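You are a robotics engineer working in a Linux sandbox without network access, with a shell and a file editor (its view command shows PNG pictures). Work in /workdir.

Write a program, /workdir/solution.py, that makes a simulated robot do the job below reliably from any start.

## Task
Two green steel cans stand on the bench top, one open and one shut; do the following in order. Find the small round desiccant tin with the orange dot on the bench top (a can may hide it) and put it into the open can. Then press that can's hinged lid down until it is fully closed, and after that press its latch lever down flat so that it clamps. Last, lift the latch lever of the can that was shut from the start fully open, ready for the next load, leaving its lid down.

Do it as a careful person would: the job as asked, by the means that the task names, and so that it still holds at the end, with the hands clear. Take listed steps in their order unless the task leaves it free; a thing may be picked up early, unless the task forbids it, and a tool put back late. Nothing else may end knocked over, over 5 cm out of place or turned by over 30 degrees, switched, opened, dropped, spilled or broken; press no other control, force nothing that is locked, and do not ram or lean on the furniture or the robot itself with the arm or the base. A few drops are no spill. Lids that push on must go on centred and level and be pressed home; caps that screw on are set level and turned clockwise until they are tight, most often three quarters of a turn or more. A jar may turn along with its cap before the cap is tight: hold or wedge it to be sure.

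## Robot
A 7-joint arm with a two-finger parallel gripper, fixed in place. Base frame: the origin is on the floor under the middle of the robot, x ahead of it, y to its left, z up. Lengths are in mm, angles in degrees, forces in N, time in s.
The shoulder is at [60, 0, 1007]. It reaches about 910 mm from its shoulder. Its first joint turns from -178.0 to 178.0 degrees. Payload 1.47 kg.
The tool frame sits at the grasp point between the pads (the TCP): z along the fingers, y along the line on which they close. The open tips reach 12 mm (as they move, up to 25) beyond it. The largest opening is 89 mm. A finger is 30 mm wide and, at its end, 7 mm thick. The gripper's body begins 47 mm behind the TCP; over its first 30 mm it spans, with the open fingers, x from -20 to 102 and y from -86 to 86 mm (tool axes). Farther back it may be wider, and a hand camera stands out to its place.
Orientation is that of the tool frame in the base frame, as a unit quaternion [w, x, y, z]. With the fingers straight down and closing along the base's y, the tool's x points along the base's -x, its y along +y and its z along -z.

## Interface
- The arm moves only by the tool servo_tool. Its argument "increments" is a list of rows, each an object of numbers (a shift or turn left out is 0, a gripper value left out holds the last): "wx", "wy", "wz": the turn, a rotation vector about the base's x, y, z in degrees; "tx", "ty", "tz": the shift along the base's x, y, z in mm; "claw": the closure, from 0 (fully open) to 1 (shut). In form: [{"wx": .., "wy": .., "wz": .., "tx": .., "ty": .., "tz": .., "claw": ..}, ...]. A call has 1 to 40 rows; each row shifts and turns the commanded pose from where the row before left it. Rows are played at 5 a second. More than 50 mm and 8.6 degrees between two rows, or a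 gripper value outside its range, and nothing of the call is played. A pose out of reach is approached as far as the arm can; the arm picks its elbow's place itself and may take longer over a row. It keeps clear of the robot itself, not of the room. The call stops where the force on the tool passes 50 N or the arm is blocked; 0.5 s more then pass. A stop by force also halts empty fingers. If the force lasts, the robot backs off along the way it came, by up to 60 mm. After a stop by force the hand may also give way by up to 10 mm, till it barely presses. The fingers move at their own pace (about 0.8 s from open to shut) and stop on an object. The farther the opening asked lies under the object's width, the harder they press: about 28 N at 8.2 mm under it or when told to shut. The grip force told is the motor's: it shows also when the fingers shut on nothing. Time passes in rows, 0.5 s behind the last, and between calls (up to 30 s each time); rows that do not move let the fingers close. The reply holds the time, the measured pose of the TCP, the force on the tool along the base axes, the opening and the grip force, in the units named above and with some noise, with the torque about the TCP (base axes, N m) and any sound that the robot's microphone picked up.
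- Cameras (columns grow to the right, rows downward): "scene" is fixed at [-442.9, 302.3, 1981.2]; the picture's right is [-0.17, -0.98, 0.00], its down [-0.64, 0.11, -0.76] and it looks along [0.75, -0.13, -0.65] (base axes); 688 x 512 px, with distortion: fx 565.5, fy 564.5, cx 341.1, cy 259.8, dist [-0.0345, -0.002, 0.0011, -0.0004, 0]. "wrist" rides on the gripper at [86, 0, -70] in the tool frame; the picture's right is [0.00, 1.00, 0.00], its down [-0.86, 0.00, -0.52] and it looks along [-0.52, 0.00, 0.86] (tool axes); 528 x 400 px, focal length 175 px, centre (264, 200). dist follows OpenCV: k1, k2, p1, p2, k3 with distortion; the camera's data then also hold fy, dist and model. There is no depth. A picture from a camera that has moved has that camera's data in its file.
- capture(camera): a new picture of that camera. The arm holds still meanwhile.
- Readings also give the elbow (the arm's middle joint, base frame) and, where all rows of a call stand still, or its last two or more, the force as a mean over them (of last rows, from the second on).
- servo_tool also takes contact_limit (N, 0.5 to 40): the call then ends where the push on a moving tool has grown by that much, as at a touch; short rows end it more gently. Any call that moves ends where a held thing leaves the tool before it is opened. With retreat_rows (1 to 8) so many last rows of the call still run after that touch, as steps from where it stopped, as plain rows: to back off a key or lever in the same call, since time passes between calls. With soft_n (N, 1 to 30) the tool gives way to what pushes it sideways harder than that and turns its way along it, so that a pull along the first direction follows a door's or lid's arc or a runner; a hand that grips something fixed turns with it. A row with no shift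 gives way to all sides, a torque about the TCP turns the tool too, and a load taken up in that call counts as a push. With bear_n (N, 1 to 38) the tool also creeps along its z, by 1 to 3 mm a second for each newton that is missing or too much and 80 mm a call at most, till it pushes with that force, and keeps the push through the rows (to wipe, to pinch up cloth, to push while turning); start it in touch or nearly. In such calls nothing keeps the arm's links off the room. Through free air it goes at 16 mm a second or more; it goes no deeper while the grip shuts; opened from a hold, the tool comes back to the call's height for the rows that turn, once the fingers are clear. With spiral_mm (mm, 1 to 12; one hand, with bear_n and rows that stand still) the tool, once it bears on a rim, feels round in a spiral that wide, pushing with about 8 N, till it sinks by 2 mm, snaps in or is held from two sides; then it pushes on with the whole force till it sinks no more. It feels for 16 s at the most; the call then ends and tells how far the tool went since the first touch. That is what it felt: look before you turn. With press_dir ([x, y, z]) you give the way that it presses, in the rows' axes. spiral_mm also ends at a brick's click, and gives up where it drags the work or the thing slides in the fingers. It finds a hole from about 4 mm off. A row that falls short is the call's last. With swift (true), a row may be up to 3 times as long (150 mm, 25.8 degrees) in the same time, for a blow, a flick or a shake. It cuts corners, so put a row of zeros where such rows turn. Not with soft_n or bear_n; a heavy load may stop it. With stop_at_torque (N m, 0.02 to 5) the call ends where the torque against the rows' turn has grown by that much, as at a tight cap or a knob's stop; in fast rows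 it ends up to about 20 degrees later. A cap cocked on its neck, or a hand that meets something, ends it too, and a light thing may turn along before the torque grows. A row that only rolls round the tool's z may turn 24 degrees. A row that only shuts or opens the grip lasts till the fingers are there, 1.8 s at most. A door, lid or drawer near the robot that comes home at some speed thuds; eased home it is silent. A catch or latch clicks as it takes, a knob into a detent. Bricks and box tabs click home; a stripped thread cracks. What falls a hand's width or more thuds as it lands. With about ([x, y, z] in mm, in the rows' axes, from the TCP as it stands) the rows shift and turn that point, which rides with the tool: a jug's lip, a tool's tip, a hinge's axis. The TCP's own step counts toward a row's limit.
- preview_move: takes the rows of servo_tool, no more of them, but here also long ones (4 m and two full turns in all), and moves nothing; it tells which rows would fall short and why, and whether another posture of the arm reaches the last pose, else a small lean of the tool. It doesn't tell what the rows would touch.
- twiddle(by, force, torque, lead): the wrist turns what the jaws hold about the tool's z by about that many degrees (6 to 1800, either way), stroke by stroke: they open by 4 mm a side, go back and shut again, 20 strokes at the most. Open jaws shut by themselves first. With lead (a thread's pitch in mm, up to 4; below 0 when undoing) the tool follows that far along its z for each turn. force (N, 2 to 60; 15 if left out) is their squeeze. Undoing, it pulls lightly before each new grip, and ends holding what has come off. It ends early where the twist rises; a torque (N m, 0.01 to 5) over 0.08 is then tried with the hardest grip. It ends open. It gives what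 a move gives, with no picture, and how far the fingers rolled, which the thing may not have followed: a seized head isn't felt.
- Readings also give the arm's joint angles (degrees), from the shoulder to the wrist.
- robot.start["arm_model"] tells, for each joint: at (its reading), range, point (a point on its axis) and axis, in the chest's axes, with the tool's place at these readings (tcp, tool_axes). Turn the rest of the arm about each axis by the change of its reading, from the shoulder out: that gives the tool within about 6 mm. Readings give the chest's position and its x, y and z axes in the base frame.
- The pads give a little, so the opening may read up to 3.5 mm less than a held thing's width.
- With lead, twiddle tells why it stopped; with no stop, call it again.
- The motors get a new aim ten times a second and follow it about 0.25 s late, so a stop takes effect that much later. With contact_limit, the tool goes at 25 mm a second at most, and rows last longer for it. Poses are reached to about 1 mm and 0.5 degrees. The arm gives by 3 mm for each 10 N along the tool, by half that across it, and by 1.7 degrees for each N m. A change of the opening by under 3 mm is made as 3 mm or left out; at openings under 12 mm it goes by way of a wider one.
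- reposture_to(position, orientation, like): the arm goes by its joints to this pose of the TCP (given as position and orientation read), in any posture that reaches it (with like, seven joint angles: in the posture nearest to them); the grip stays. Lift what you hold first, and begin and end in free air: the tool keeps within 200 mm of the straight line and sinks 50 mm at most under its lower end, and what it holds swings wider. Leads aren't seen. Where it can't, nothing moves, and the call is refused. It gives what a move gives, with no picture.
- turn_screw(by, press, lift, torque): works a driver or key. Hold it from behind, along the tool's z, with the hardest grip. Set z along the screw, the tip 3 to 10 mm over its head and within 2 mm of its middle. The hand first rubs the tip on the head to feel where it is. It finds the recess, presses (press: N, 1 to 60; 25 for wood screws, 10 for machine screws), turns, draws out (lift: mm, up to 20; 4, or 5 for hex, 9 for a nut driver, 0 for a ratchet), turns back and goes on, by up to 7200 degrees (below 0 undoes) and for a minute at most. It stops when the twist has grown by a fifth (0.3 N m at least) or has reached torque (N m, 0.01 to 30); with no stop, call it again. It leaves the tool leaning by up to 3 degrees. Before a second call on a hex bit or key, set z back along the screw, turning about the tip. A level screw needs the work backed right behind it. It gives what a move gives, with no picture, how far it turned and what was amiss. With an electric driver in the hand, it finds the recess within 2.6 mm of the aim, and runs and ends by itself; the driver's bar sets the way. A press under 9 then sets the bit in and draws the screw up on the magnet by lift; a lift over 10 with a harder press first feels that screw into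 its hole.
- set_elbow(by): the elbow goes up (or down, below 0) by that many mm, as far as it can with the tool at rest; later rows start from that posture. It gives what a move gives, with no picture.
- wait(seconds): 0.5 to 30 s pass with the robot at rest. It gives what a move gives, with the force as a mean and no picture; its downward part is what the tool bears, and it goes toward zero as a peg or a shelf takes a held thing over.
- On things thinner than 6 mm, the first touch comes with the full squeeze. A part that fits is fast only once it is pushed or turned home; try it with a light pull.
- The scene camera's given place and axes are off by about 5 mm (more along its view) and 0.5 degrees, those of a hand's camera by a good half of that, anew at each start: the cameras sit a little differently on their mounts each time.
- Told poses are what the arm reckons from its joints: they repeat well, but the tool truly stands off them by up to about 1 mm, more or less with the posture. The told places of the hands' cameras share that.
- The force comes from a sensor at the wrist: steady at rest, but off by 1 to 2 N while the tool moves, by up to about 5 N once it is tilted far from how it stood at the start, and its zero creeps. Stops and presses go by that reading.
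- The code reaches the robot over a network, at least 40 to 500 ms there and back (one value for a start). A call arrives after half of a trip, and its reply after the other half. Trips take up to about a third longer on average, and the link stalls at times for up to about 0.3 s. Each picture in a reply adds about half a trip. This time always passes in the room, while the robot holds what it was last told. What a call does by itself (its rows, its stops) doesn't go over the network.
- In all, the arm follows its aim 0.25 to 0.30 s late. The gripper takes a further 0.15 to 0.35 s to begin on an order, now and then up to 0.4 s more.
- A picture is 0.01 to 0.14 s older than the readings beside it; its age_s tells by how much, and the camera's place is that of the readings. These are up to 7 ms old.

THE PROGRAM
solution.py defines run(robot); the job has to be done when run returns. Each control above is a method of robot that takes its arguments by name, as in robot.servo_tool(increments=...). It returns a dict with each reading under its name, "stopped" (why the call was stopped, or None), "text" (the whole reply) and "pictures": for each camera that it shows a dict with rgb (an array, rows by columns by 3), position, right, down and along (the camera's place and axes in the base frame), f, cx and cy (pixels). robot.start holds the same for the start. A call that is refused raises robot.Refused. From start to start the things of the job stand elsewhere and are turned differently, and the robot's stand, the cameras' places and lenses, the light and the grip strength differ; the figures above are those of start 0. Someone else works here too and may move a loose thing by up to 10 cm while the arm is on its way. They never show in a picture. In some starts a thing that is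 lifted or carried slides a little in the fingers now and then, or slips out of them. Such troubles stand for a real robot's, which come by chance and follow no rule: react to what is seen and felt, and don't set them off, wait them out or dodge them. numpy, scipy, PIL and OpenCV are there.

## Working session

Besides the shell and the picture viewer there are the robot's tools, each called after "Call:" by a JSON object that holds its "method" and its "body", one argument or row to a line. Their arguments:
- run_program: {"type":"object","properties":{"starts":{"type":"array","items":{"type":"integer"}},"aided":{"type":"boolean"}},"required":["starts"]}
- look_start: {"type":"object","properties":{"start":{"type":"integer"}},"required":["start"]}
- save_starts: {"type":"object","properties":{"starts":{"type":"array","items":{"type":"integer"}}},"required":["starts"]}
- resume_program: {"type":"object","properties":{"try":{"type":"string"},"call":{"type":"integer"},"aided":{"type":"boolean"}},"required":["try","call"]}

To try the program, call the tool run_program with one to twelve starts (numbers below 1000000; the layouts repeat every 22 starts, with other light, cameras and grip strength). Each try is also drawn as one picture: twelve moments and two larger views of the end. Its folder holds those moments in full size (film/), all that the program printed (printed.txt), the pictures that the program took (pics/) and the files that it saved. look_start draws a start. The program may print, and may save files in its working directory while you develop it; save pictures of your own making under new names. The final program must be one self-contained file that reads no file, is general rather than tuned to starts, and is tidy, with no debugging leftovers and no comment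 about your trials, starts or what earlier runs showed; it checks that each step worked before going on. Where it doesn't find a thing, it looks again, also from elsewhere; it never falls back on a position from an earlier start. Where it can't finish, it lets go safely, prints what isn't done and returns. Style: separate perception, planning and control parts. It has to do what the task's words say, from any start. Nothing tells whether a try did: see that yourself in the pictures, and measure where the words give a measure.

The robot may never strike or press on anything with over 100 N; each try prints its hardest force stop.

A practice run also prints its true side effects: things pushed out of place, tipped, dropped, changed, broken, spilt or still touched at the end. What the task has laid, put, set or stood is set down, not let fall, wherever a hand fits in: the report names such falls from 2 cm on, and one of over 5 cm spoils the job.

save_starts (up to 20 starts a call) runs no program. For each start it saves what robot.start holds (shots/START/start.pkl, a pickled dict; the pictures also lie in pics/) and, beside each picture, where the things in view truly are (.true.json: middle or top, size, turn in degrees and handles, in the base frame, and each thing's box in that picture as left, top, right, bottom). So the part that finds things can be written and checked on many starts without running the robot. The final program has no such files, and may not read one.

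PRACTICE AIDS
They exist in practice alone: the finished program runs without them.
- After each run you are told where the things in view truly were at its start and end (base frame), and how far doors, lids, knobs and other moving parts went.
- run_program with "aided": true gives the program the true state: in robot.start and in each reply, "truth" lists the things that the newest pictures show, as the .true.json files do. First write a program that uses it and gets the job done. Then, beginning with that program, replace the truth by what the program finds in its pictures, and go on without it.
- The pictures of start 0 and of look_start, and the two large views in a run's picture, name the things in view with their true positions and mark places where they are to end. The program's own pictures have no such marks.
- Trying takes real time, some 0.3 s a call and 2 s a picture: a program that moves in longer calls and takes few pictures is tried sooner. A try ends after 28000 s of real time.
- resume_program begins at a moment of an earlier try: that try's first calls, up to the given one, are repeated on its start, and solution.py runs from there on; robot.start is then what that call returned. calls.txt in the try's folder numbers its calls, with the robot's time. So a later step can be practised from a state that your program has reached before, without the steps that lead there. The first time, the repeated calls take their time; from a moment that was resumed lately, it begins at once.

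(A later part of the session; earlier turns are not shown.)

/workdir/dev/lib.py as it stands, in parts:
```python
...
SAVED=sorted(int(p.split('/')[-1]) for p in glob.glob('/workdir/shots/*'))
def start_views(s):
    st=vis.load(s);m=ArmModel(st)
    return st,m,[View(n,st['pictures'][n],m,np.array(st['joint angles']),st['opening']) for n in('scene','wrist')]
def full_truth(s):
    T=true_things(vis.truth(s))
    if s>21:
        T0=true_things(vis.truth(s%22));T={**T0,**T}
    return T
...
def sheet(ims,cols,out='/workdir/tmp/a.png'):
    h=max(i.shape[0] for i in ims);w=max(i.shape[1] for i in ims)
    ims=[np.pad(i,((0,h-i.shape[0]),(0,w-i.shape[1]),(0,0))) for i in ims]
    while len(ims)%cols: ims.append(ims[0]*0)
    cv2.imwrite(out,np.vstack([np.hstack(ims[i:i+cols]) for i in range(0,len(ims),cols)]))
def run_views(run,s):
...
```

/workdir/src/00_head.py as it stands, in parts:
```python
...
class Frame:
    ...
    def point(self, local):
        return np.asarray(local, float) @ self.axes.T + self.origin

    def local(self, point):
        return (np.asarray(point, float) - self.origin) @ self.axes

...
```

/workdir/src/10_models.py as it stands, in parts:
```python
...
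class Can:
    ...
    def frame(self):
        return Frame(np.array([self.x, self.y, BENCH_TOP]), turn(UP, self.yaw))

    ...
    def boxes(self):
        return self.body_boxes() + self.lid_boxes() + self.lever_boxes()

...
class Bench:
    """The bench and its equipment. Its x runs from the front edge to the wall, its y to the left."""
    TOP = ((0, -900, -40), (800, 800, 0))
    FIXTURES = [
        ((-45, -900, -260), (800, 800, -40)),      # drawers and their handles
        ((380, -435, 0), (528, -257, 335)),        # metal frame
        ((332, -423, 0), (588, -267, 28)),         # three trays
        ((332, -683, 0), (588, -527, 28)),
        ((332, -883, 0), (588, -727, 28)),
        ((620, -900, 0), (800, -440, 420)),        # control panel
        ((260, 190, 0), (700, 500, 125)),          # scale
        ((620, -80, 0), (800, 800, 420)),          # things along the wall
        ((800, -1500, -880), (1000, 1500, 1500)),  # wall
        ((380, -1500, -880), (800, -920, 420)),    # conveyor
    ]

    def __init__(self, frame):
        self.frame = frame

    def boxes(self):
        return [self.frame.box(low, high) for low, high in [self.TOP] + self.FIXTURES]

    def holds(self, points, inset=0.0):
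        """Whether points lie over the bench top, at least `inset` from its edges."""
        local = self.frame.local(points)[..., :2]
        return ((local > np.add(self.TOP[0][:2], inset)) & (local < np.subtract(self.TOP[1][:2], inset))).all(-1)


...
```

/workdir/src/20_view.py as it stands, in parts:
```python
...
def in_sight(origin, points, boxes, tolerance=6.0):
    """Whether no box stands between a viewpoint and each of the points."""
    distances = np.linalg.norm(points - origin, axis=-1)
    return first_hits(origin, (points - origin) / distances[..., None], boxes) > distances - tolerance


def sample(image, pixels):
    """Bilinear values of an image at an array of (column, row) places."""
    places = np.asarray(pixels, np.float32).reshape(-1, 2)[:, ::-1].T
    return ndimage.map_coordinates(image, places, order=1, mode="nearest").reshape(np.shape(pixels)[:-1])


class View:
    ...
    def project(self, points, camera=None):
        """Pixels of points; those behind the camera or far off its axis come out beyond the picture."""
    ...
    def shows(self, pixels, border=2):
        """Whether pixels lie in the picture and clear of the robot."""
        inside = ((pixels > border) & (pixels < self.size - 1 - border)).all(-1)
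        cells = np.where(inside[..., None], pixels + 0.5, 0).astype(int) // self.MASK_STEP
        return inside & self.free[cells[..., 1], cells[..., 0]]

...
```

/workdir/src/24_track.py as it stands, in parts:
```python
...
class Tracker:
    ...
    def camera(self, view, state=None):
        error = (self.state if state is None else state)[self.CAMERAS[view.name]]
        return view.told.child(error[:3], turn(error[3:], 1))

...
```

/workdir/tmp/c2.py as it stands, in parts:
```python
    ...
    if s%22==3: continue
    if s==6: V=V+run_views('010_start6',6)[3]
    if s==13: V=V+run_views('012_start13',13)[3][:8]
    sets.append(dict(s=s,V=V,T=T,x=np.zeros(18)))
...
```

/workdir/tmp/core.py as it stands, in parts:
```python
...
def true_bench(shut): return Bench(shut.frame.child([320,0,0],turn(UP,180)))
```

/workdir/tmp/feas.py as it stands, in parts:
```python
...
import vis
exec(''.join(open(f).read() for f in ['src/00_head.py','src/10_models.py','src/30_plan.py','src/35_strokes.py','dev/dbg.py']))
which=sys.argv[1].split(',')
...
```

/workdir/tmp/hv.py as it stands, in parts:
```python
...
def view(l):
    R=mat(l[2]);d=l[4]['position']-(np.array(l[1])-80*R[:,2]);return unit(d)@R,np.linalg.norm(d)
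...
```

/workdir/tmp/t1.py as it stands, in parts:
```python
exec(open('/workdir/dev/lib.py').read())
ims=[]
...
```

View /workdir/tmp/a.png

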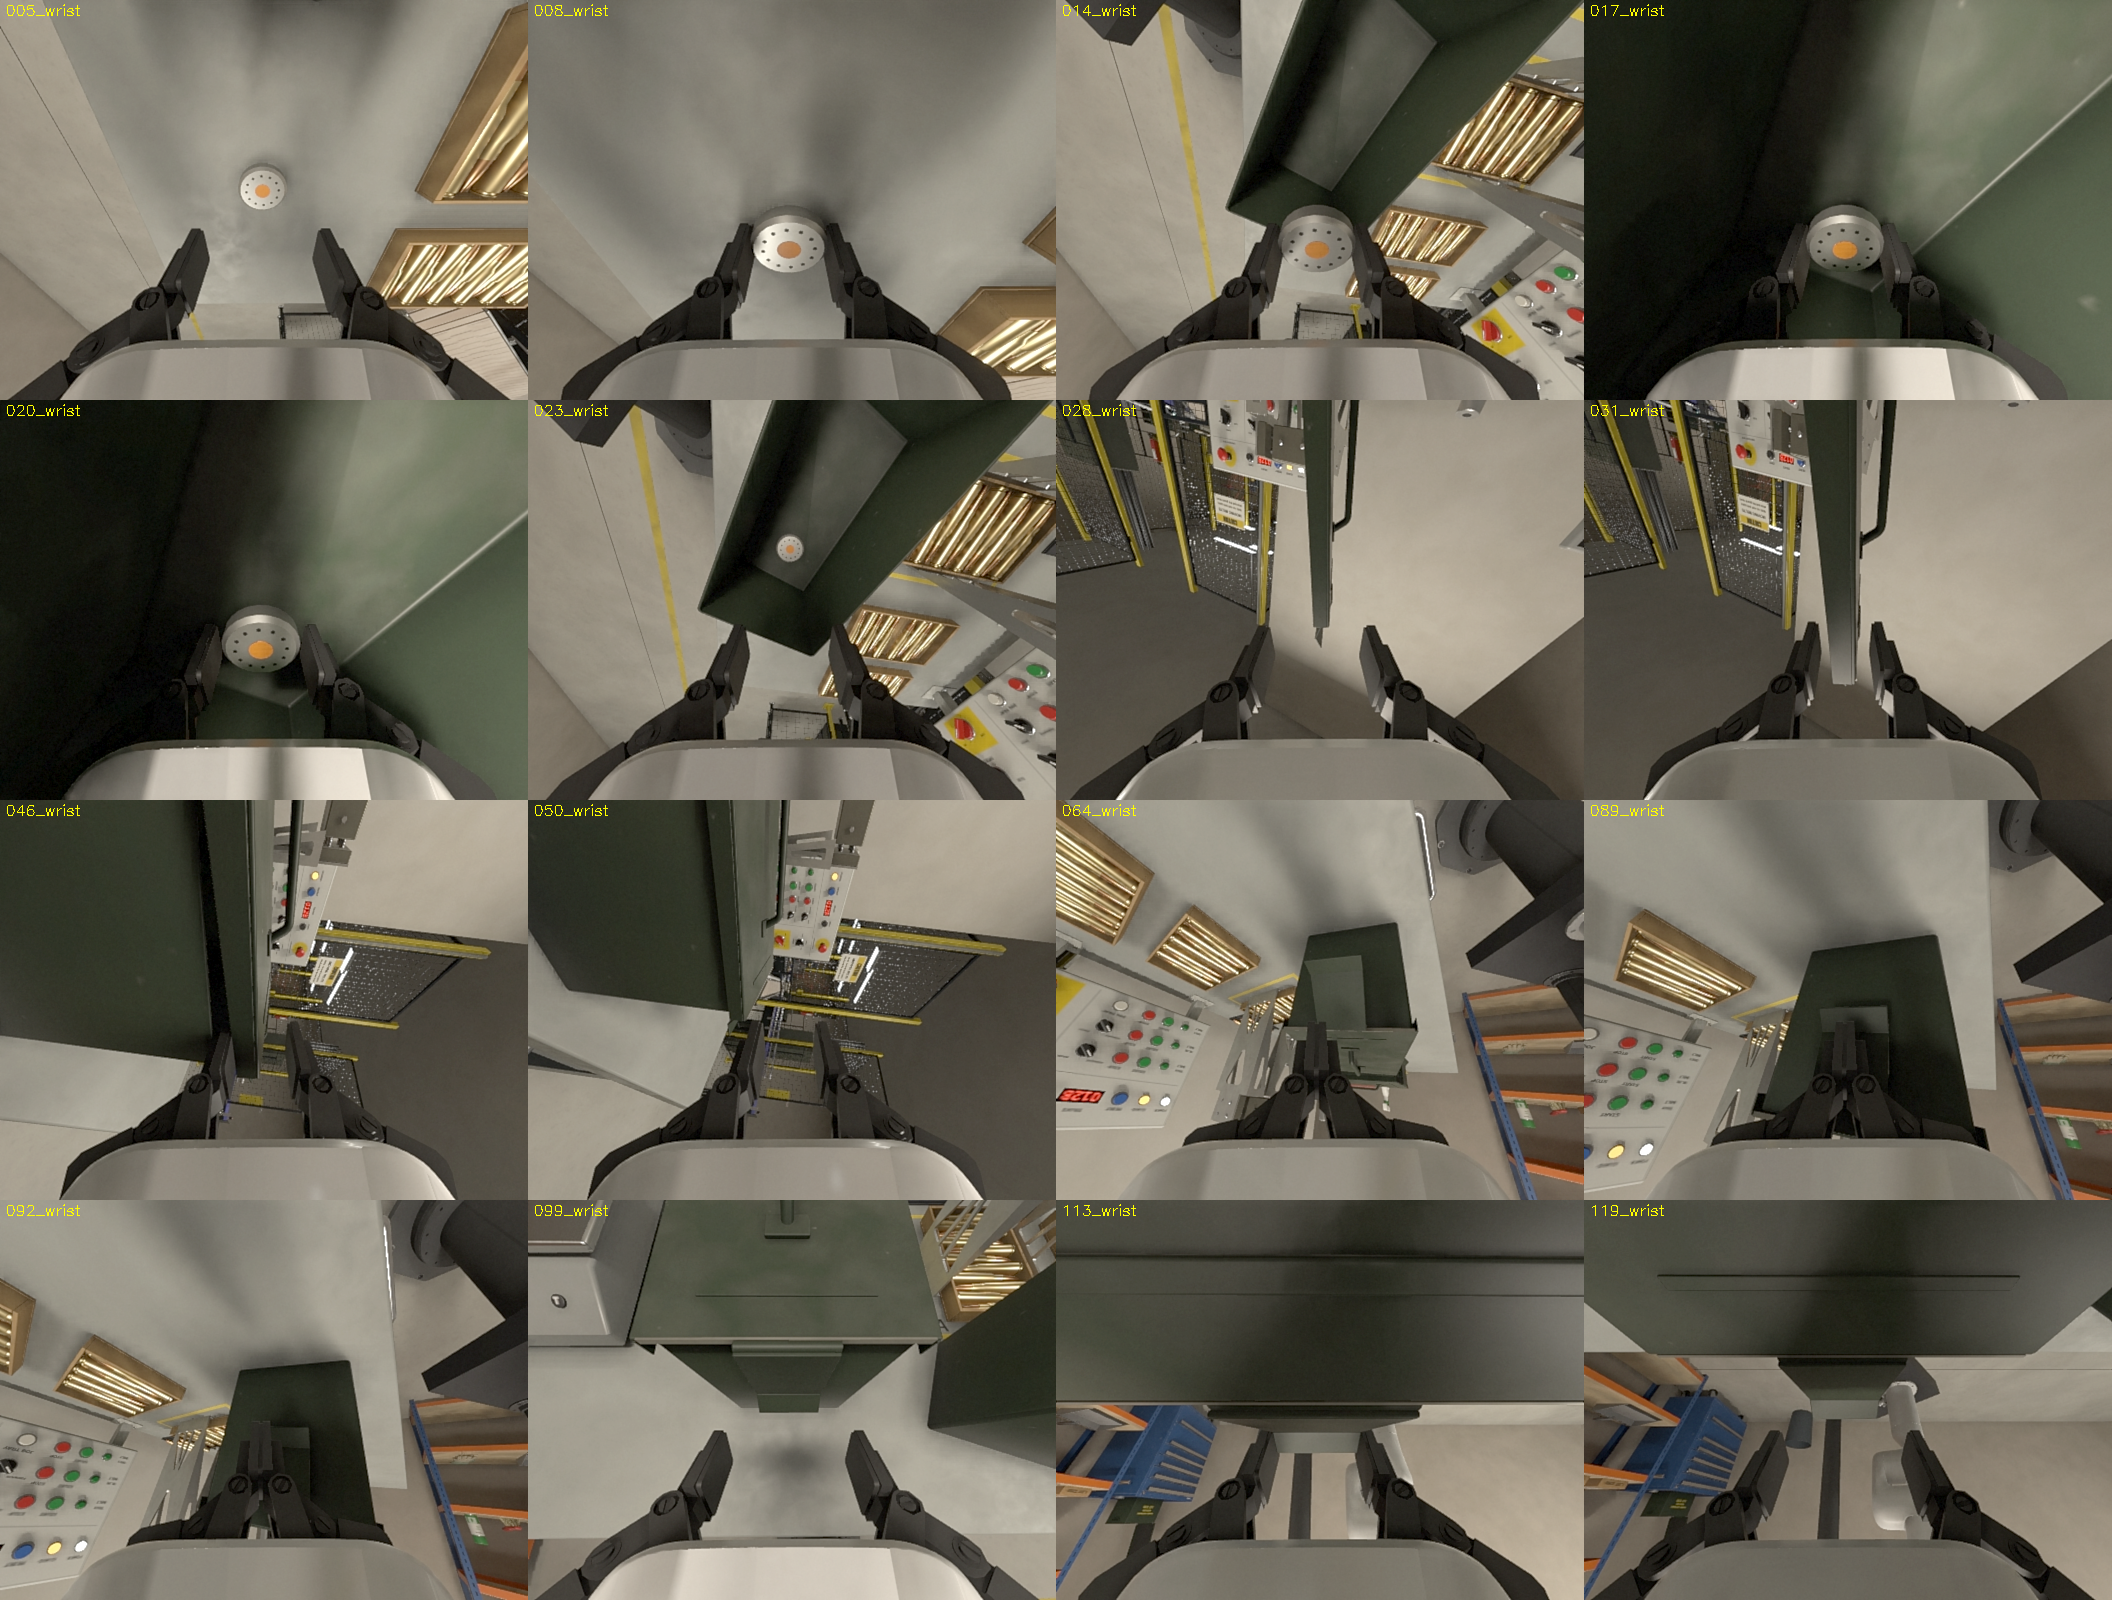

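```bash
cd /workdir && cat > src/26_tin.py <<'EOF'
def level_picture(view, centre, span, step):
    """A view redrawn on the level plane through `centre`. Returns the plane's points and their colours."""
    offsets = np.arange(-span, span + 1, step)
    plane = centre + np.stack(np.broadcast_arrays(offsets[:, None], offsets[None], 0.0), -1)
    pixels = view.project(plane).astype(np.float32)
    return plane, cv2.remap(view.rgb, pixels[..., 0], pixels[..., 1], cv2.INTER_LINEAR)


def ring_offsets(radius, count=12):
    angles = np.linspace(0, 2 * np.pi, count, endpoint=False)
    return radius * np.column_stack([np.cos(angles), np.sin(angles)])


def find_dots(view, centre, span, screens):
    """Orange dots in a ring of grey, as (strength, place), on the level plane through `centre`."""
    step = 2.0
    plane, colours = level_picture(view, centre, span, step)
    red, green, blue = cv2.split(cv2.GaussianBlur(colours, (0, 0), 2.5 / step))
    total = red + green + blue + 0.1
    warmth, redness = (red - blue) / total, (red - green) / total
    peaks = np.argwhere((warmth == ndimage.maximum_filter(warmth, 9)) & (warmth > 0.06))
    points = plane[tuple(peaks.T)]
    peaks = peaks[view.shows(view.project(points)) & in_sight(view.camera.origin, points, screens)]
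    dots = []
    for peak in peaks:
        ring = (peak + ring_offsets(20 / step))[:, ::-1]
        ring_warmth, here = np.sort(sample(warmth, ring)), tuple(peak)
        rise = warmth[here] - np.median(ring_warmth)
        hue = (redness[here] - np.median(sample(redness, ring))) / max(rise, 1e-6)
        if rise > 0.05 and 0.33 < hue < 0.85 and ring_warmth[-2] - ring_warmth[3] < 0.4 * rise:
            near = tuple(slice(max(k - 8, 0), k + 9) for k in peak)
            share = np.clip((warmth[near] - warmth[here]) / rise + 0.6, 0, 0.2)
            diameter = 2 * step * np.sqrt(share.sum() / 0.2 / np.pi)
            if 11 < diameter < 27 and abs(ring_warmth[6]) < 0.09:
                dots.append((float(rise), np.average(plane[near].reshape(-1, 3), 0, share.ravel()),hue,diameter,ring_warmth[[0,6,-1]]))
    return dots


EOF
cat > tmp/t2.py <<'EOF'
exec(open('/workdir/dev/lib.py').read())
np.set_printoptions(precision=2)
def rep(s,v,T,sc):
    D=find_dots(v,np.array([600,0,894.]),900,sc);b=true_bench(T['shut'])
    for d in D:
        if not b.holds(d[1]): continue
        e=np.linalg.norm(d[1][:2]-T['tin'][:2]);print(s,v.name,'OK ' if e<45 else 'FALSE','%.0f'%e,'rise %.2f hue %.2f dia %.1f'%(d[0],d[2],d[3]),d[4],'' if e<45 else b.frame.local(d[1]))
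    if not any(np.linalg.norm(d[1][:2]-T['tin'][:2])<45 for d in D): print(s,v.name,'missed')
for s in SAVED:
    st,m,V=start_views(s);T=full_truth(s);sc=true_bench(T['shut']).boxes()[2:]+T['open'].boxes()+T['shut'].boxes()
    if s==6: V+=run_views('010_start6',6)[3]
    if s==13: V+=run_views('012_start13',13)[3][:6]
    for v in V: rep(s,v,T,sc)
EOF
time python3 tmp/t2.py
```

```text
0 scene missed
0 wrist OK  3 rise 0.22 hue 0.55 dia 16.5 [-0.02 -0.01 -0.  ] 
1 scene OK  17 rise 0.31 hue 0.49 dia 14.2 [-0.02 -0.01 -0.01] 
1 wrist OK  10 rise 0.18 hue 0.56 dia 19.2 [-0.01 -0.01  0.01] 
2 scene OK  44 rise 0.05 hue 0.53 dia 20.3 [0.02 0.02 0.03] 
2 scene OK  10 rise 0.25 hue 0.55 dia 12.6 [-0.    0.01  0.02] 
2 wrist missed
3 scene OK  22 rise 0.30 hue 0.49 dia 14.2 [-0.02 -0.01 -0.01] 
3 wrist OK  5 rise 0.28 hue 0.53 dia 18.1 [-0.01 -0.    0.01] 
4 scene OK  11 rise 0.33 hue 0.50 dia 17.4 [-0.02 -0.01 -0.01] 
4 wrist missed
5 scene OK  9 rise 0.18 hue 0.60 dia 14.0 [-0.03 -0.02 -0.02] 
5 wrist OK  2 rise 0.25 hue 0.58 dia 14.9 [-0.02 -0.01 -0.01] 
6 scene OK  7 rise 0.23 hue 0.52 dia 12.8 [-0.03 -0.03 -0.01] 
6 wrist OK  1 rise 0.24 hue 0.42 dia 16.3 [-0.01 -0.    0.02] 
6 wrist missed
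6 wrist missed
6 wrist missed
6 wrist missed
6 wrist missed
6 wrist FALSE 650 rise 0.31 hue 0.75 dia 15.2 [-0.07  0.01  0.08] [  9.64 111.5   14.  ]
6 wrist missed
6 wrist missed
6 wrist missed
6 wrist FALSE 504 rise 0.09 hue 0.42 dia 20.3 [-0.02 -0.01  0.02] [ 711.16 -198.18   14.  ]
6 wrist missed
6 wrist missed
6 wrist missed
6 wrist missed
6 wrist OK  5 rise 0.34 hue 0.42 dia 15.1 [-0.01 -0.01  0.01] 
6 wrist missed
7 scene OK  10 rise 0.37 hue 0.52 dia 15.2 [-0.01 -0.01  0.  ] 
7 wrist missed
8 scene missed
8 wrist OK  3 rise 0.26 hue 0.56 dia 19.2 [-0.01 -0.    0.01] 
9 scene OK  4 rise 0.32 hue 0.52 dia 15.0 [-0.01 -0.01 -0.01] 
9 wrist OK  4 rise 0.15 hue 0.59 dia 21.9 [-0.01 -0.    0.01] 
10 scene OK  2 rise 0.28 hue 0.53 dia 15.2 [-0.02 -0.01 -0.01] 
10 wrist OK  3 rise 0.29 hue 0.54 dia 17.1 [-0.02 -0.01 -0.  ] 
11 scene OK  14 rise 0.15 hue 0.54 dia 13.1 [-0.03 -0.03 -0.03] 
11 wrist OK  6 rise 0.25 hue 0.52 dia 16.7 [-0.01 -0.01 -0.  ] 
12 scene OK  4 rise 0.35 hue 0.55 dia 14.2 [-0.    0.    0.01] 
12 wrist OK  11 rise 0.11 hue 0.69 dia 16.3 [-0.03 -0.02 -0.02] 
13 scene OK  13 rise 0.31 hue 0.51 dia 13.7 [-0.02 -0.02 -0.02] 
13 scene FALSE 632 rise 0.14 hue 0.51 dia 19.7 [-0.02 -0.    0.04] [ 678.51 -324.81   14.  ]
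13 wrist OK  5 rise 0.22 hue 0.56 dia 19.1 [-0.01 -0.    0.01] 
13 wrist OK  1 rise 0.36 hue 0.52 dia 13.3 [-0.03 -0.02 -0.01] 
13 wrist OK  1 rise 0.28 hue 0.57 dia 12.7 [-0.03 -0.02 -0.01] 
13 wrist missed
13 wrist FALSE 209 rise 0.44 hue 0.51 dia 20.0 [-0.01 -0.    0.03] [ 146.82 -466.5    14.  ]
13 wrist missed
13 wrist FALSE 226 rise 0.44 hue 0.51 dia 16.8 [-0.01 -0.    0.03] [ 143.72 -449.24   14.  ]
13 wrist missed
13 wrist FALSE 231 rise 0.35 hue 0.53 dia 13.4 [-0.01 -0.01 -0.01] [ 141.22 -444.65   14.  ]
13 wrist missed
14 scene OK  7 rise 0.26 hue 0.53 dia 13.2 [-0.02 -0.02 -0.01] 
14 wrist OK  5 rise 0.23 hue 0.56 dia 17.2 [-0.01 -0.01 -0.01] 
15 scene OK  18 rise 0.35 hue 0.51 dia 14.7 [-0.01 -0.01 -0.01] 
15 wrist OK  8 rise 0.19 hue 0.57 dia 18.6 [-0.01 -0.01  0.  ] 
16 scene OK  9 rise 0.32 hue 0.58 dia 13.3 [0.   0.01 0.02] 
16 wrist missed
17 scene OK  13 rise 0.34 hue 0.50 dia 14.3 [-0.01 -0.01 -0.01] 
17 wrist missed
18 scene missed
18 wrist OK  6 rise 0.23 hue 0.58 dia 17.8 [-0.01 -0.01 -0.  ] 
19 scene OK  17 rise 0.26 hue 0.53 dia 13.0 [-0.02 -0.02 -0.01] 
19 wrist OK  6 rise 0.21 hue 0.58 dia 18.8 [-0.01 -0.    0.  ] 
20 scene OK  11 rise 0.37 hue 0.49 dia 16.1 [-0.02 -0.01 -0.01] 
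20 wrist OK  6 rise 0.25 hue 0.50 dia 19.3 [-0.02 -0.01  0.  ] 
21 scene OK  12 rise 0.17 hue 0.53 dia 13.2 [-0.03 -0.02 -0.02] 
21 wrist OK  6 rise 0.28 hue 0.52 dia 16.2 [-0.01 -0.01 -0.  ] 
21 wrist FALSE 723 rise 0.29 hue 0.40 dia 19.6 [0.01 0.05 0.16] [ 679.1  -217.27   14.  ]
22 scene OK  13 rise 0.24 hue 0.52 dia 16.0 [-0.03 -0.02 -0.01] 
22 wrist FALSE 215 rise 0.16 hue 0.47 dia 21.3 [-0.01  0.06  0.11] [ 327.42 -412.52   14.  ]
22 wrist OK  5 rise 0.22 hue 0.56 dia 16.9 [-0.02 -0.01 -0.  ] 
23 scene OK  4 rise 0.32 hue 0.53 dia 15.7 [-0.01 -0.01 -0.  ] 
23 wrist OK  3 rise 0.18 hue 0.60 dia 19.4 [-0.01 -0.01  0.01] 
24 scene OK  12 rise 0.32 hue 0.53 dia 14.1 [-0.01 -0.    0.  ] 
24 wrist missed
25 scene OK  4 rise 0.23 hue 0.54 dia 12.9 [-0.02 -0.02 -0.02] 
25 wrist OK  9 rise 0.28 hue 0.54 dia 17.6 [-0.02 -0.01  0.01] 
25 wrist FALSE 743 rise 0.23 hue 0.35 dia 17.6 [0.05 0.09 0.28] [ 682.93 -258.9    14.  ]
26 scene OK  35 rise 0.24 hue 0.53 dia 13.5 [-0.03 -0.03 -0.02] 
26 wrist missed
30 scene OK  10 rise 0.29 hue 0.54 dia 19.0 [-0.02 -0.01  0.04] 
30 wrist OK  3 rise 0.22 hue 0.57 dia 16.9 [-0.02 -0.01 -0.01] 
30 wrist FALSE 236 rise 0.09 hue 0.79 dia 18.6 [-0.04 -0.01  0.01] [ 265.45 -523.34   14.  ]
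32 scene missed
32 wrist OK  10 rise 0.30 hue 0.53 dia 17.7 [-0.02 -0.01 -0.  ] 
32 wrist FALSE 701 rise 0.25 hue 0.37 dia 19.1 [0.01 0.04 0.29] [ 687.76 -214.48   14.  ]
47 scene OK  4 rise 0.34 hue 0.50 dia 14.9 [-0.02 -0.01 -0.01] 
47 wrist OK  2 rise 0.26 hue 0.56 dia 18.6 [-0.02 -0.    0.01] 
69 scene OK  10 rise 0.28 hue 0.50 dia 13.5 [-0.03 -0.02 -0.02] 
69 wrist OK  4 rise 0.25 hue 0.57 dia 18.8 [-0.02 -0.    0.02] 
91 scene OK  6 rise 0.31 hue 0.51 dia 13.8 [-0.02 -0.02 -0.01] 
91 wrist OK  3 rise 0.29 hue 0.54 dia 17.6 [-0.01 -0.    0.  ] 
real	0m11.246s
user	0m10.204s
sys	0m1.451s
```

```bash
cd /workdir && cat > tmp/t3.py <<'EOF'
exec(open('/workdir/dev/lib.py').read())
ims=[]
for s,k,p in [(13,0,(678,-325)),(21,1,(679,-217)),(22,1,(327,-412)),(25,1,(683,-259)),(30,1,(265,-523)),(32,1,(688,-214)),(0,0,None),(32,0,None),(2,0,None)]:
    st,m,V=start_views(s);T=full_truth(s);v=V[k];P=true_bench(T['shut']).frame.point([*p,14]) if p else T['tin']+[0,0,7]
    u=v.project(P);print(s,v.shows(u),in_sight(v.camera.origin,P[None],T['open'].boxes()+T['shut'].boxes()),in_sight(v.camera.origin,P[None],true_bench(T['shut']).boxes()[2:]))
    im=cv2.getRectSubPix(st['pictures'][v.name]['rgb'][:,:,::-1].copy(),(100,100),tuple(map(float,u)));im=cv2.resize(im,None,fx=4,fy=4,interpolation=cv2.INTER_CUBIC);cv2.circle(im,(200,200),30,(0,0,255));ims.append(im)
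sheet(ims,5)
EOF
python3 tmp/t3.py
```

```text
13 True [ True] [ True]
21 True [ True] [ True]
22 True [ True] [ True]
25 True [ True] [ True]
30 True [ True] [ True]
32 True [ True] [ True]
0 False [ True] [ True]
32 False [ True] [ True]
2 True [ True] [ True]
```

View /workdir/tmp/a.png

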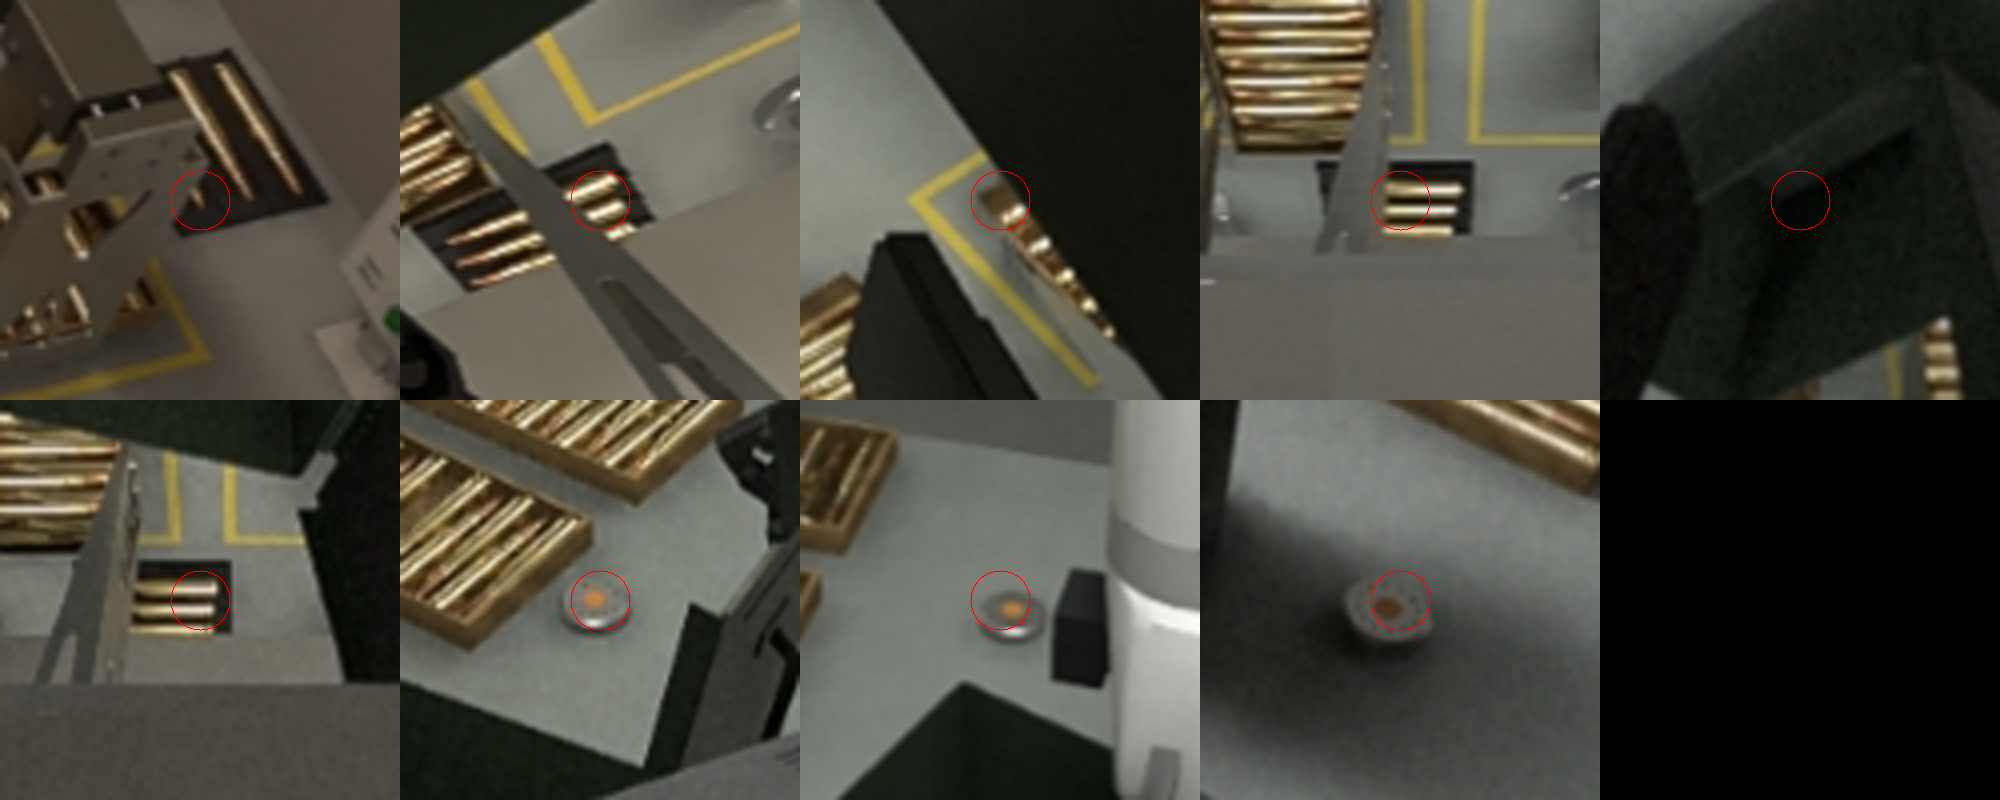

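```bash
cd /workdir && cat > src/26_tin.py <<'EOF'
def level_picture(view, centre, span, step):
    """A view redrawn on the level plane through `centre`. Returns the plane's points and their colours."""
    offsets = np.arange(-span, span + 1, step)
    plane = centre + np.stack(np.broadcast_arrays(offsets[:, None], offsets[None], 0.0), -1)
    pixels = view.project(plane).astype(np.float32)
    return plane, cv2.remap(view.rgb, pixels[..., 0], pixels[..., 1], cv2.INTER_LINEAR)


def ring_offsets(radius, count):
    angles = np.linspace(0, 2 * np.pi, count, endpoint=False)
    return radius * np.column_stack([np.cos(angles), np.sin(angles)])


def find_dots(view, centre, span):
    """Orange dots in a ring of grey, as (strength, place), on the level plane through `centre`."""
    step = 2.0
    plane, colours = level_picture(view, centre, span, step)
    red, green, blue = cv2.split(cv2.GaussianBlur(colours, (0, 0), 2.5 / step))
    total = red + green + blue + 0.1
    warmth, redness = (red - blue) / total, (red - green) / total
    dots = []
    for peak in np.argwhere((warmth == ndimage.maximum_filter(warmth, 9)) & (warmth > 0.06) & (red - blue > 0.04)):
        here, ring = tuple(peak), (peak + ring_offsets(21 / step, 12))[:, ::-1]
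        ring_warmth = sample(warmth, ring)
        rise, unevenness = warmth[here] - np.median(ring_warmth), np.ptp(ring_warmth)
        if rise < 0.08 or unevenness > 0.4 * rise or abs(np.median(ring_warmth)) > 0.07:
            continue
        hue = (redness[here] - np.median(sample(redness, ring))) / rise
        near = tuple(slice(max(k - 8, 0), k + 9) for k in peak)
        share = np.clip(5 * (warmth[near] - warmth[here]) / rise + 3, 0, 1)
        diameter = 2 * step * np.sqrt(share.sum() / np.pi)
        if 0.33 < hue < 0.8 and 11 < diameter < 26 and np.median(sample(total, ring)) > 0.45 * total[here]:
            dots.append((float(rise - 2 * unevenness), np.average(plane[near].reshape(-1, 3), 0, share.ravel())))
    return dots


EOF
python3 - <<'EOF'
p='src/10_models.py';s=open(p).read()
s=s.replace("""        ((620, -900, 0), (800, -440, 420)),""","""        ((640, -350, 0), (750, -190, 25)),         # mat with samples
        ((620, -900, 0), (800, -440, 420)),""")
open(p,'w').write(s)
EOF
cat > tmp/t2.py <<'EOF'
exec(open('/workdir/dev/lib.py').read())
np.set_printoptions(precision=2)
def rep(s,v,T,sc):
    D=find_dots(v,np.array([600,0,894.]),900);b=true_bench(T['shut'])
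    for d in D:
        if not b.holds(d[1]) or not in_sight(v.camera.origin,d[1][None],sc)[0]: continue
        e=np.linalg.norm(d[1][:2]-T['tin'][:2]);print(s,v.name[0],'OK' if e<45 else 'FALSE','%.0f'%e,'%.2f'%d[0],'' if e<45 else b.frame.local(d[1]),end='; ')
    if not any(np.linalg.norm(d[1][:2]-T['tin'][:2])<45 for d in D): print(s,v.name[0],'missed',end='; ')
for s in SAVED:
    st,m,V=start_views(s);T=full_truth(s);sc=true_bench(T['shut']).boxes()[2:]+T['open'].boxes()+T['shut'].boxes()
    if s==6: V+=run_views('010_start6',6)[3]
    if s==13: V+=run_views('012_start13',13)[3][:6]
    for v in V: rep(s,v,T,sc)
    print()
EOF
time python3 tmp/t2.py; grep -n "heard\|stopped" runs/012_start13/printed.txt | cut -c1-330
```

```text
0 s OK 4 0.26 ; 0 w OK 3 0.19 ; 
1 s OK 17 0.30 ; 1 w OK 10 0.14 ; 
2 s OK 10 0.21 ; 2 w missed; 
3 s OK 22 0.29 ; 3 w OK 5 0.25 ; 
4 s OK 11 0.30 ; 4 w missed; 
5 s OK 9 0.16 ; 5 w OK 2 0.23 ; 
6 s OK 7 0.17 ; 6 w OK 1 0.15 ; 6 w missed; 6 w missed; 6 w missed; 6 w missed; 6 w missed; 6 w missed; 6 w missed; 6 w missed; 6 w missed; 6 w missed; 6 w missed; 6 w missed; 6 w OK 5 0.26 ; 6 w missed; 
7 s OK 10 0.34 ; 7 w missed; 
8 s OK 8 0.18 ; 8 w OK 3 0.24 ; 
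9 s OK 4 0.31 ; 9 w OK 4 0.12 ; 
10 s OK 2 0.27 ; 10 w OK 3 0.26 ; 
11 s OK 14 0.13 ; 11 w OK 6 0.23 ; 
12 s OK 4 0.33 ; 12 w OK 11 0.09 ; 
13 s OK 13 0.30 ; 13 w OK 5 0.19 ; 13 w OK 1 0.31 ; 13 w OK 1 0.22 ; 13 w missed; 13 w FALSE 209 0.37 [ 146.82 -466.5    14.  ]; 13 w missed; 13 w FALSE 226 0.36 [ 143.72 -449.24   14.  ]; 13 w missed; 13 w FALSE 231 0.34 [ 141.22 -444.65   14.  ]; 13 w missed; 
14 s OK 7 0.25 ; 14 w OK 5 0.22 ; 
15 s OK 18 0.34 ; 15 w OK 8 0.16 ; 
16 s OK 9 0.28 ; 16 w missed; 
17 s OK 13 0.32 ; 17 w missed; 
18 s missed; 18 w OK 5 0.21 ; 
19 s OK 17 0.23 ; 19 w OK 6 0.19 ; 
20 s OK 11 0.35 ; 20 w OK 6 0.21 ; 
21 s OK 12 0.16 ; 21 w OK 6 0.27 ; 
22 s OK 13 0.21 ; 22 w OK 5 0.19 ; 
23 s OK 4 0.30 ; 23 w OK 3 0.15 ; 
24 s OK 12 0.29 ; 24 w missed; 
25 s OK 4 0.23 ; 25 w OK 9 0.23 ; 
26 s OK 35 0.23 ; 26 w missed; 
30 w OK 3 0.21 ; 
32 s OK 15 0.24 ; 32 w OK 10 0.27 ; 
47 s OK 4 0.32 ; 47 w OK 2 0.18 ; 
69 s OK 10 0.28 ; 69 w OK 4 0.18 ; 
91 s OK 6 0.30 ; 91 w OK 3 0.25 ; 
16:#15 servo t22 [557.4 142.3 908.2] F [ 0.1 -0.1  0.6] op 51.6 21.1 q [30, 13, -15, 112, 4, 56, -134]  ["stopped in row 7: the force on the tool changed by as much as was asked; the commanded pose now lies on the row's line, as far along as the tool got"] [103.0, 70.0, -0.0]
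37:#40 servo t54 [ 468.5   44.  1096.1] F [ 0.6 -0.2  0.2] op 35.6 0.1 q [60, -84, -74, 157, -134, 13, -35]  ['heard: thud'] [-0.0, 47.6, -0.0]
46:#47 servo t66 [ 568.   105.8 1094.5] F [-0.1 -0.5  0.5] op 0.0 18.0 q [43, -1, -35, 100, 12, 71, 127]  ["stopped in row 9: the force on the tool changed by as much as was asked; the commanded pose now lies on the row's line, as far along as the tool got"] [-0.0, 47.6, -0.0]
69:6 #69 servo t89 [ 604.    35.4 1031.3] F [ 0.2 -0.2  0.1] op 0.0 17.8 q [27, 18, -43, 92, 42, 84, 55]  ['heard: click'] [-0.0, 0.0, -0.0]
real	0m10.672s
user	0m9.899s
sys	0m1.341s
```

```bash
cd /workdir && cut -c1-175 runs/012_start13/printed.txt | sed -n '2,50p;70,100p'
```

```text
== pick 409 Plan(variant=(315, 0), posture=array([  10.6,   47.1,  -26.2,   48.5,   18.9,   87.6, -143.7]), room=33.96759033203125, score=71.81555393482199)
#1 repos t2 [ 558.6   16.3 1160.2] F [-0.1  0.4  0.1] op 88.8 0.0 q [28, 13, -30, 70, 4, 101, -152]  dq 2  [103.0, 70.0, -0.0]
#2 repos t4 [726.8 -15.8 983.8] F [ 0.2 -0.2 -0.1] op 88.8 0.1 q [9, 47, -22, 48, 16, 88, -143]  dq 4  [103.0, 70.0, -0.0]
True
#3 servo t5 [727.  -16.  984.6] F [0.1 0.  0. ] op 74.0 0.0 q [9, 46, -23, 49, 16, 87, -143]  ['mean force: [0.14, -0.08, -0.01]'] [103.0, 70.0, -0.0]
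#5 servo t8 [727.  -15.7 904.6] F [ 0.  -0.2  0.2] op 74.0 0.0 q [11, 46, -22, 63, 16, 73, -144]   [103.0, 70.0, -0.0]
#6 servo t9 [726.8 -16.1 904.4] F [ 0.2 -0.1  0.5] op 51.6 22.1 q [11, 46, -22, 64, 16, 73, -144]  ['mean force: [0.19, -0.07, 0.26]'] [103.0, 70.0, -0.0]
#8 servo t11 [726.6 -15.7 954. ] F [ 0.2  0.  -0.7] op 51.6 21.7 q [10, 45, -21, 56, 15, 81, -143]   [103.0, 70.0, -0.0]
== place 262 Plan(variant=(75, 30), posture=array([  33.2,   12. ,  -20.9,   72.3,    4.3,   96.5, -133.8]), room=8.6920166015625, score=74.4407935306244)
#9 repos t13 [ 685.8    3.7 1227.6] F [ 0.1 -0.2  0. ] op 51.6 21.9 q [14, 20, -18, 57, 3, 80, -159]  dq 5  [103.0, 70.0, -0.0]
#10 repos t14 [ 556.5  141.9 1152.4] F [ 0.2  0.1 -0.4] op 51.6 21.7 q [31, 12, -18, 72, 4, 97, -134]  dq 2  [103.0, 70.0, -0.0]
True
#11 servo t15 [ 556.2  142.6 1152.4] F [ 0.1 -0.2 -0.3] op 51.6 22.0 q [31, 12, -18, 72, 4, 96, -134]  ['mean force: [0.09, -0.14, -0.32]'] [103.0, 70.0, -0.0]
#13 servo t20 [556.6 142.3 924.5] F [ 0.1 -0.2 -0.4] op 51.6 22.0 q [30, 12, -15, 110, 4, 59, -134]   [103.0, 70.0, -0.0]
#15 servo t22 [557.4 142.3 908.2] F [ 0.1 -0.1  0.6] op 51.6 21.1 q [30, 13, -15, 112, 4, 56, -134]  ["stopped in row 7: the force on the tool changed by as much as was asked;
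#16 servo t24 [557.4 142.3 908.2] F [0.3 0.  0.2] op 57.5 0.2 q [30, 13, -15, 112, 4, 56, -134]  ['mean force: [0.2, -0.03, 0.22]'] [103.0, 70.0, -0.0]
#18 servo t27 [ 555.3  143.2 1151.7] F [ 0.2 -0.3 -0.2] op 57.5 0.1 q [27, 11, -14, 73, 3, 96, -132]   [103.0, 70.0, -0.0]
#20 servo t28 [ 555.7  143.  1152.4] F [ 0.2 -0.2  0.1] op 61.6 0.0 q [27, 11, -14, 73, 3, 96, -132]  ['mean force: [0.12, -0.21, 0.0]'] [103.0, 70.0, -0.0]
== lower 95 Plan(variant=(-1, 275, 0, 0, 5, 1), posture=array([  66.4,  -45.1,    6. ,  135.3,  -87.4,   48.5, -100.4]), room=13.924575805664062, score=67.65037102633009)
#21 repos t31 [ 344.8  209.4 1519.9] F [ 0.5 -0.2  0.2] op 61.6 0.0 q [52, -41, 4, 104, -61, 54, -106]  dq 2  [103.0, 70.0, -0.0]
#22 repos t33 [ 294.3  334.1 1328.4] F [0.7 0.  0.2] op 61.6 0.0 q [64, -46, 7, 136, -87, 47, -100]  dq 2  [103.0, 70.0, -0.0, -0.0]
True
#24 servo t35 [ 349.1  361.6 1329. ] F [ 0.8 -0.3  0.1] op 61.6 0.0 q [61, -36, 3, 129, -94, 41, -96]   [103.0, 70.0, -0.0, -0.0]
#25 servo t36 [ 349.1  361.5 1328.8] F [ 0.5 -0.1  0.2] op 35.6 0.1 q [61, -36, 3, 129, -94, 41, -96]  ['mean force: [0.54, -0.06, 0.2]'] [103.0, 70.0, -0.0, -0.0]
#27 servo t38 [ 364.3  322.9 1335.5] F [ 0.3  0.3 -0.2] op 35.6 0.1 q [60, -41, -2, 132, -92, 37, -91]   [96.1, 70.0, -0.0, -0.0]
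#28 servo t39 [ 385.8  279.3 1334.8] F [ 0.6 -0.3  0.2] op 35.6 0.1 q [61, -46, -9, 134, -93, 32, -86]   [84.8, 70.0, -0.0, -0.0]
#29 servo t41 [ 407.5  236.8 1326.1] F [ 0.8 -1.2  0.2] op 35.9 0.2 q [60, -50, -15, 137, -94, 27, -80]   [72.2, 69.6, -0.0, -0.0]
#30 servo t42 [ 428.8  195.9 1308.5] F [ 0.8 -1.  -1.2] op 35.9 0.4 q [59, -54, -23, 140, -97, 23, -74]   [62.0, 69.5, -0.0]
#31 servo t43 [ 447.3  159.5 1283.8] F [ 0.2 -1.4 -1.2] op 35.9 1.0 q [60, -57, -30, 142, -103, 19, -65]   [52.1, 69.5, -0.0]
#32 servo t44 [ 464.   126.7 1251.9] F [ 0.  -2.3 -1.8] op 36.5 1.6 q [62, -62, -40, 144, -110, 17, -56]   [41.9, 69.4, -0.0]
#33 servo t46 [ 477.9   99.3 1214. ] F [ 0.7 -1.6 -2. ] op 36.5 1.3 q [64, -67, -49, 146, -118, 16, -48]   [31.8, 69.1, -0.0]
#34 servo t47 [ 488.3   79.  1172.2] F [-0.5 -0.8 -2.8] op 36.5 1.2 q [67, -73, -58, 149, -125, 16, -41]   [21.9, 69.0, -0.0]
#35 servo t48 [ 496.1   64.3 1126.1] F [ 0.1 -0.3 -2.8] op 36.5 1.5 q [69, -82, -68, 151, -133, 18, -36]   [11.8, 68.8, -0.0]
#36 servo t50 [ 498.3   59.6 1096. ] F [0.  0.1 0.3] op 35.6 0.1 q [70, -86, -75, 152, -138, 19, -33]   [5.5, 68.3, -0.0]
#37 wait t51 [ 498.3   59.5 1095.9] F [-0.7  0.5  1.1] op 35.1 0.0 q [70, -86, -74, 152, -137, 19, -33]  ['mean force: [-0.55, 0.4, 0.86]'] [5.5, 68.3, -0.0]
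#40 servo t54 [ 468.5   44.  1096.1] F [ 0.6 -0.2  0.2] op 35.6 0.1 q [60, -84, -74, 157, -134, 13, -35]  ['heard: thud'] [-0.0, 47.6, -0.0]
#41 servo t55 [ 445.    32.2 1115.8] F [0.6 0.  0.1] op 35.6 0.0 q [51, -79, -69, 158, -125, 5, -37]   [-0.0, 47.6, -0.0]
#43 servo t56 [ 444.9   31.9 1116.2] F [ 0.6 -0.2  0. ] op 0.0 17.7 q [51, -79, -69, 158, -125, 5, -37]  ['mean force: [0.6, -0.18, 0.06]'] [-0.0, 47.6, -0.0]
== press 121 Plan(variant=(120, -15), posture=array([ 42.3,   1.5, -36.3,  88.8,  12.7,  80.6, 128. ]), room=26.3316593170166, score=84.21708833816848)
#44 repos t59 [ 555.1 -182.7 1158.3] F [ 0.2 -0.2  0. ] op 0.0 18.1 q [44, -36, -51, 124, -53, 41, 44]  dq 3  [-0.0, 47.6, -0.0]
#45 repos t62 [ 567.9  106.5 1149.3] F [ 0.1 -0.2  0. ] op 0.0 18.6 q [43, 1, -37, 89, 12, 80, 128]  dq 1  [-0.0, 47.6, -0.0]
True
#46 servo t63 [ 568.3  106.5 1119.9] F [ 0.2 -0.3  0.2] op 0.0 18.1 q [43, 0, -36, 95, 12, 75, 128]   [-0.0, 47.6, -0.0]
[ 568.2  106.2 1094.6]
#47 servo t66 [ 568.   105.8 1094.5] F [-0.1 -0.5  0.5] op 0.0 18.0 q [43, -1, -35, 100, 12, 71, 127]  ["stopped in row 9: the force on the tool changed by as much as was aske
#48 wait t67 [ 568.   105.9 1094.5] F [ 0.1 -0.3  0.3] op 0.0 17.7 q [43, -1, -35, 100, 12, 71, 127]  ['mean force: [0.07, -0.42, 0.3]'] [-0.0, 47.6, -0.0]
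#49 servo t68 [ 568.6  106.8 1149.5] F [ 0.  -0.1  0.1] op 0.0 18.3 q [41, 2, -36, 88, 13, 81, 128]   [-0.0, 47.5, -0.0]
== lever 234 Plan(variant=(-30, 30, 135), posture=array([ 14.9,  26.5, -43. ,  66.2,  46.5, 103.4,  58.5]), room=15.403945922851562, score=69.87447510948266)
#50 repos t71 [ 624.6   -7.5 1123. ] F [ 0.3 -0.7  0.4] op 0.0 18.2 q [15, 27, -44, 66, 47, 104, 58]  dq 0  [-0.0, 47.5, -0.0]
2 #70 servo t90 [ 602.6   37.5 1029.4] F [ 0.2 -0.3  0.1] op 0.0 17.7 q [28, 17, -43, 93, 41, 83, 55]   [-0.0, 0.0, -0.0]
-2 #71 servo t91 [ 600.8   40.5 1029.4] F [ 0.3 -0.3  0.1] op 0.0 17.7 q [28, 17, -43, 94, 41, 83, 56]   [-0.0, 0.0, -0.0]
-6 #72 servo t92 [ 599.5   42.3 1028.9] F [ 1.3 -3.6 -0.1] op 0.0 18.3 q [29, 16, -43, 94, 41, 82, 56]   [-0.0, -0.0, -0.0]
-10 #73 servo t93 [ 598.7   42.9 1029. ] F [ 4.  -6.2 -0.8] op 0.0 18.2 q [29, 16, -43, 95, 40, 82, 56]   [-0.0, -0.0, -0.0]
#75 servo t94 [ 618.2    8.  1028.7] F [ 0.1 -0.4  0. ] op 0.0 18.1 q [24, 23, -45, 87, 44, 88, 52]   [-0.0, -0.0, -0.0]
#77 servo t97 [ 617.2    7.9 1028.7] F [ 0.1 -0.3  0.1] op 79.7 0.0 q [24, 23, -45, 87, 44, 88, 52]  ['mean force: [0.11, -0.22, -0.02]'] [-0.0, -0.0, -0.0]
== lift 61 Plan(variant=(46, 0), posture=array([ 62.8, -27.9,  10.4, 148.6, -43.2,  23. ,  63.8]), room=10.423828125, score=69.45238565475682)
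#78 repos t99 [ 649.   -24.  1182.7] F [ 0.5 -0.1  0.3] op 79.7 0.2 q [15, 2, -32, 96, 50, 63, 46]  dq 3  [-0.0, -0.0, -0.0]
#79 repos t100 [ 462.7  374.  1173.9] F [-0.2  0.   0.3] op 79.7 0.1 q [44, -16, -1, 120, 6, 32, 58]  dq 1  [-0.0, -0.0, -0.0, -0.0]
#80 repos t103 [ 145.1  447.2 1154.3] F [ 0.  -0.2  0.2] op 79.7 0.1 q [64, -40, 15, 147, -35, 15, 39]  dq 2  [-0.0, -0.0, -0.0, -0.0]
#81 repos t105 [ 214.8  426.8 1032.8] F [ 0.1 -0.3  0.1] op 79.7 0.1 q [60, -28, 13, 149, -41, 22, 63]  dq 2  [-0.0, -0.0, -0.0, -0.0]
True
#83 servo t108 [240.1 452.4 998. ] F [ 0.3 -0.3  0.1] op 79.7 0.0 q [50, -18, 18, 145, -53, 15, 72]   [-0.0, -0.0, -0.0, -0.0]
#84 servo t110 [239.9 452.4 998.1] F [ 1.2 -0.7  0. ] op 55.9 21.9 q [50, -18, 18, 145, -53, 15, 72]  ['mean force: [0.27, -0.19, 0.07]'] [-0.0, -0.0, 0.0, -0.0]
#86 servo t111 [ 233.5  446.1 1002.4] F [ 2.3  1.7 -1.3] op 55.9 21.6 q [62, -18, 10, 143, -32, 25, 52]   [-0.0, -0.0, 7.9, -0.0]
#87 servo t112 [ 226.4  438.8 1008.9] F [ 0.8  0.9 -0.7] op 55.9 21.8 q [68, -18, 5, 137, -19, 37, 40]   [-0.0, -0.0, 17.6, -0.0]
#88 servo t113 [ 220.4  433.  1016.3] F [ 0.2  0.8 -0.1] op 55.9 22.4 q [70, -15, 3, 130, -10, 48, 33]   [-0.0, -0.0, 26.8, -0.0]
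#89 servo t114 [ 215.3  428.  1025.6] F [ 0.2 -1.7  1. ] op 55.9 22.3 q [70, -11, 1, 122, -4, 60, 28]   [-0.0, -0.0, 36.2, -0.0]
#90 servo t115 [ 211.7  424.2 1035.4] F [-0.5 -0.2  1.1] op 55.9 22.0 q [70, -6, 0, 113, 0, 72, 25]   [-0.0, -0.0, 45.1, -0.0]
#91 servo t116 [ 209.   421.6 1045.8] F [0.4 1.1 0.9] op 55.9 21.7 q [69, 0, -1, 103, 3, 84, 23]   [-0.0, -0.0, 54.0, -0.0]
#92 servo t118 [ 207.5  420.2 1056.5] F [1.1 1.8 0. ] op 55.9 21.9 q [68, 7, -1, 92, 6, 96, 22]   [-0.0, -0.0, 63.0, -0.0]
#93 servo t119 [ 207.5  420.2 1065.8] F [ 0.5  3.2 -2.5] op 55.9 22.2 q [67, 15, -1, 81, 9, 108, 21]   [-0.0, -0.0, 70.0, 0.0]
#95 servo t121 [ 207.   419.7 1067. ] F [ 0.1 -0.1 -0.1] op 79.7 0.1 q [66, 15, -2, 81, 10, 109, 21]  ['mean force: [0.54, 0.83, -0.78]'] [-0.0, -0.0, 69.5, -0.0]
#96 servo t122 [ 218.3  430.  1098.4] F [ 0.1 -0.1 -0.2] op 79.7 0.1 q [66, 20, -1, 69, 10, 116, 21]   [-0.0, -0.0, 69.5, -0.0]
#97 wait t133 [ 218.2  429.9 1098.4] F [ 0.2 -0.1 -0.2] op 79.7 0.0 q [66, 20, -1, 69, 10, 116, 21]  ['mean force: [0.11, -0.11, -0.18]'] [-0.0, -0.0, 69.5, -0.0]
```

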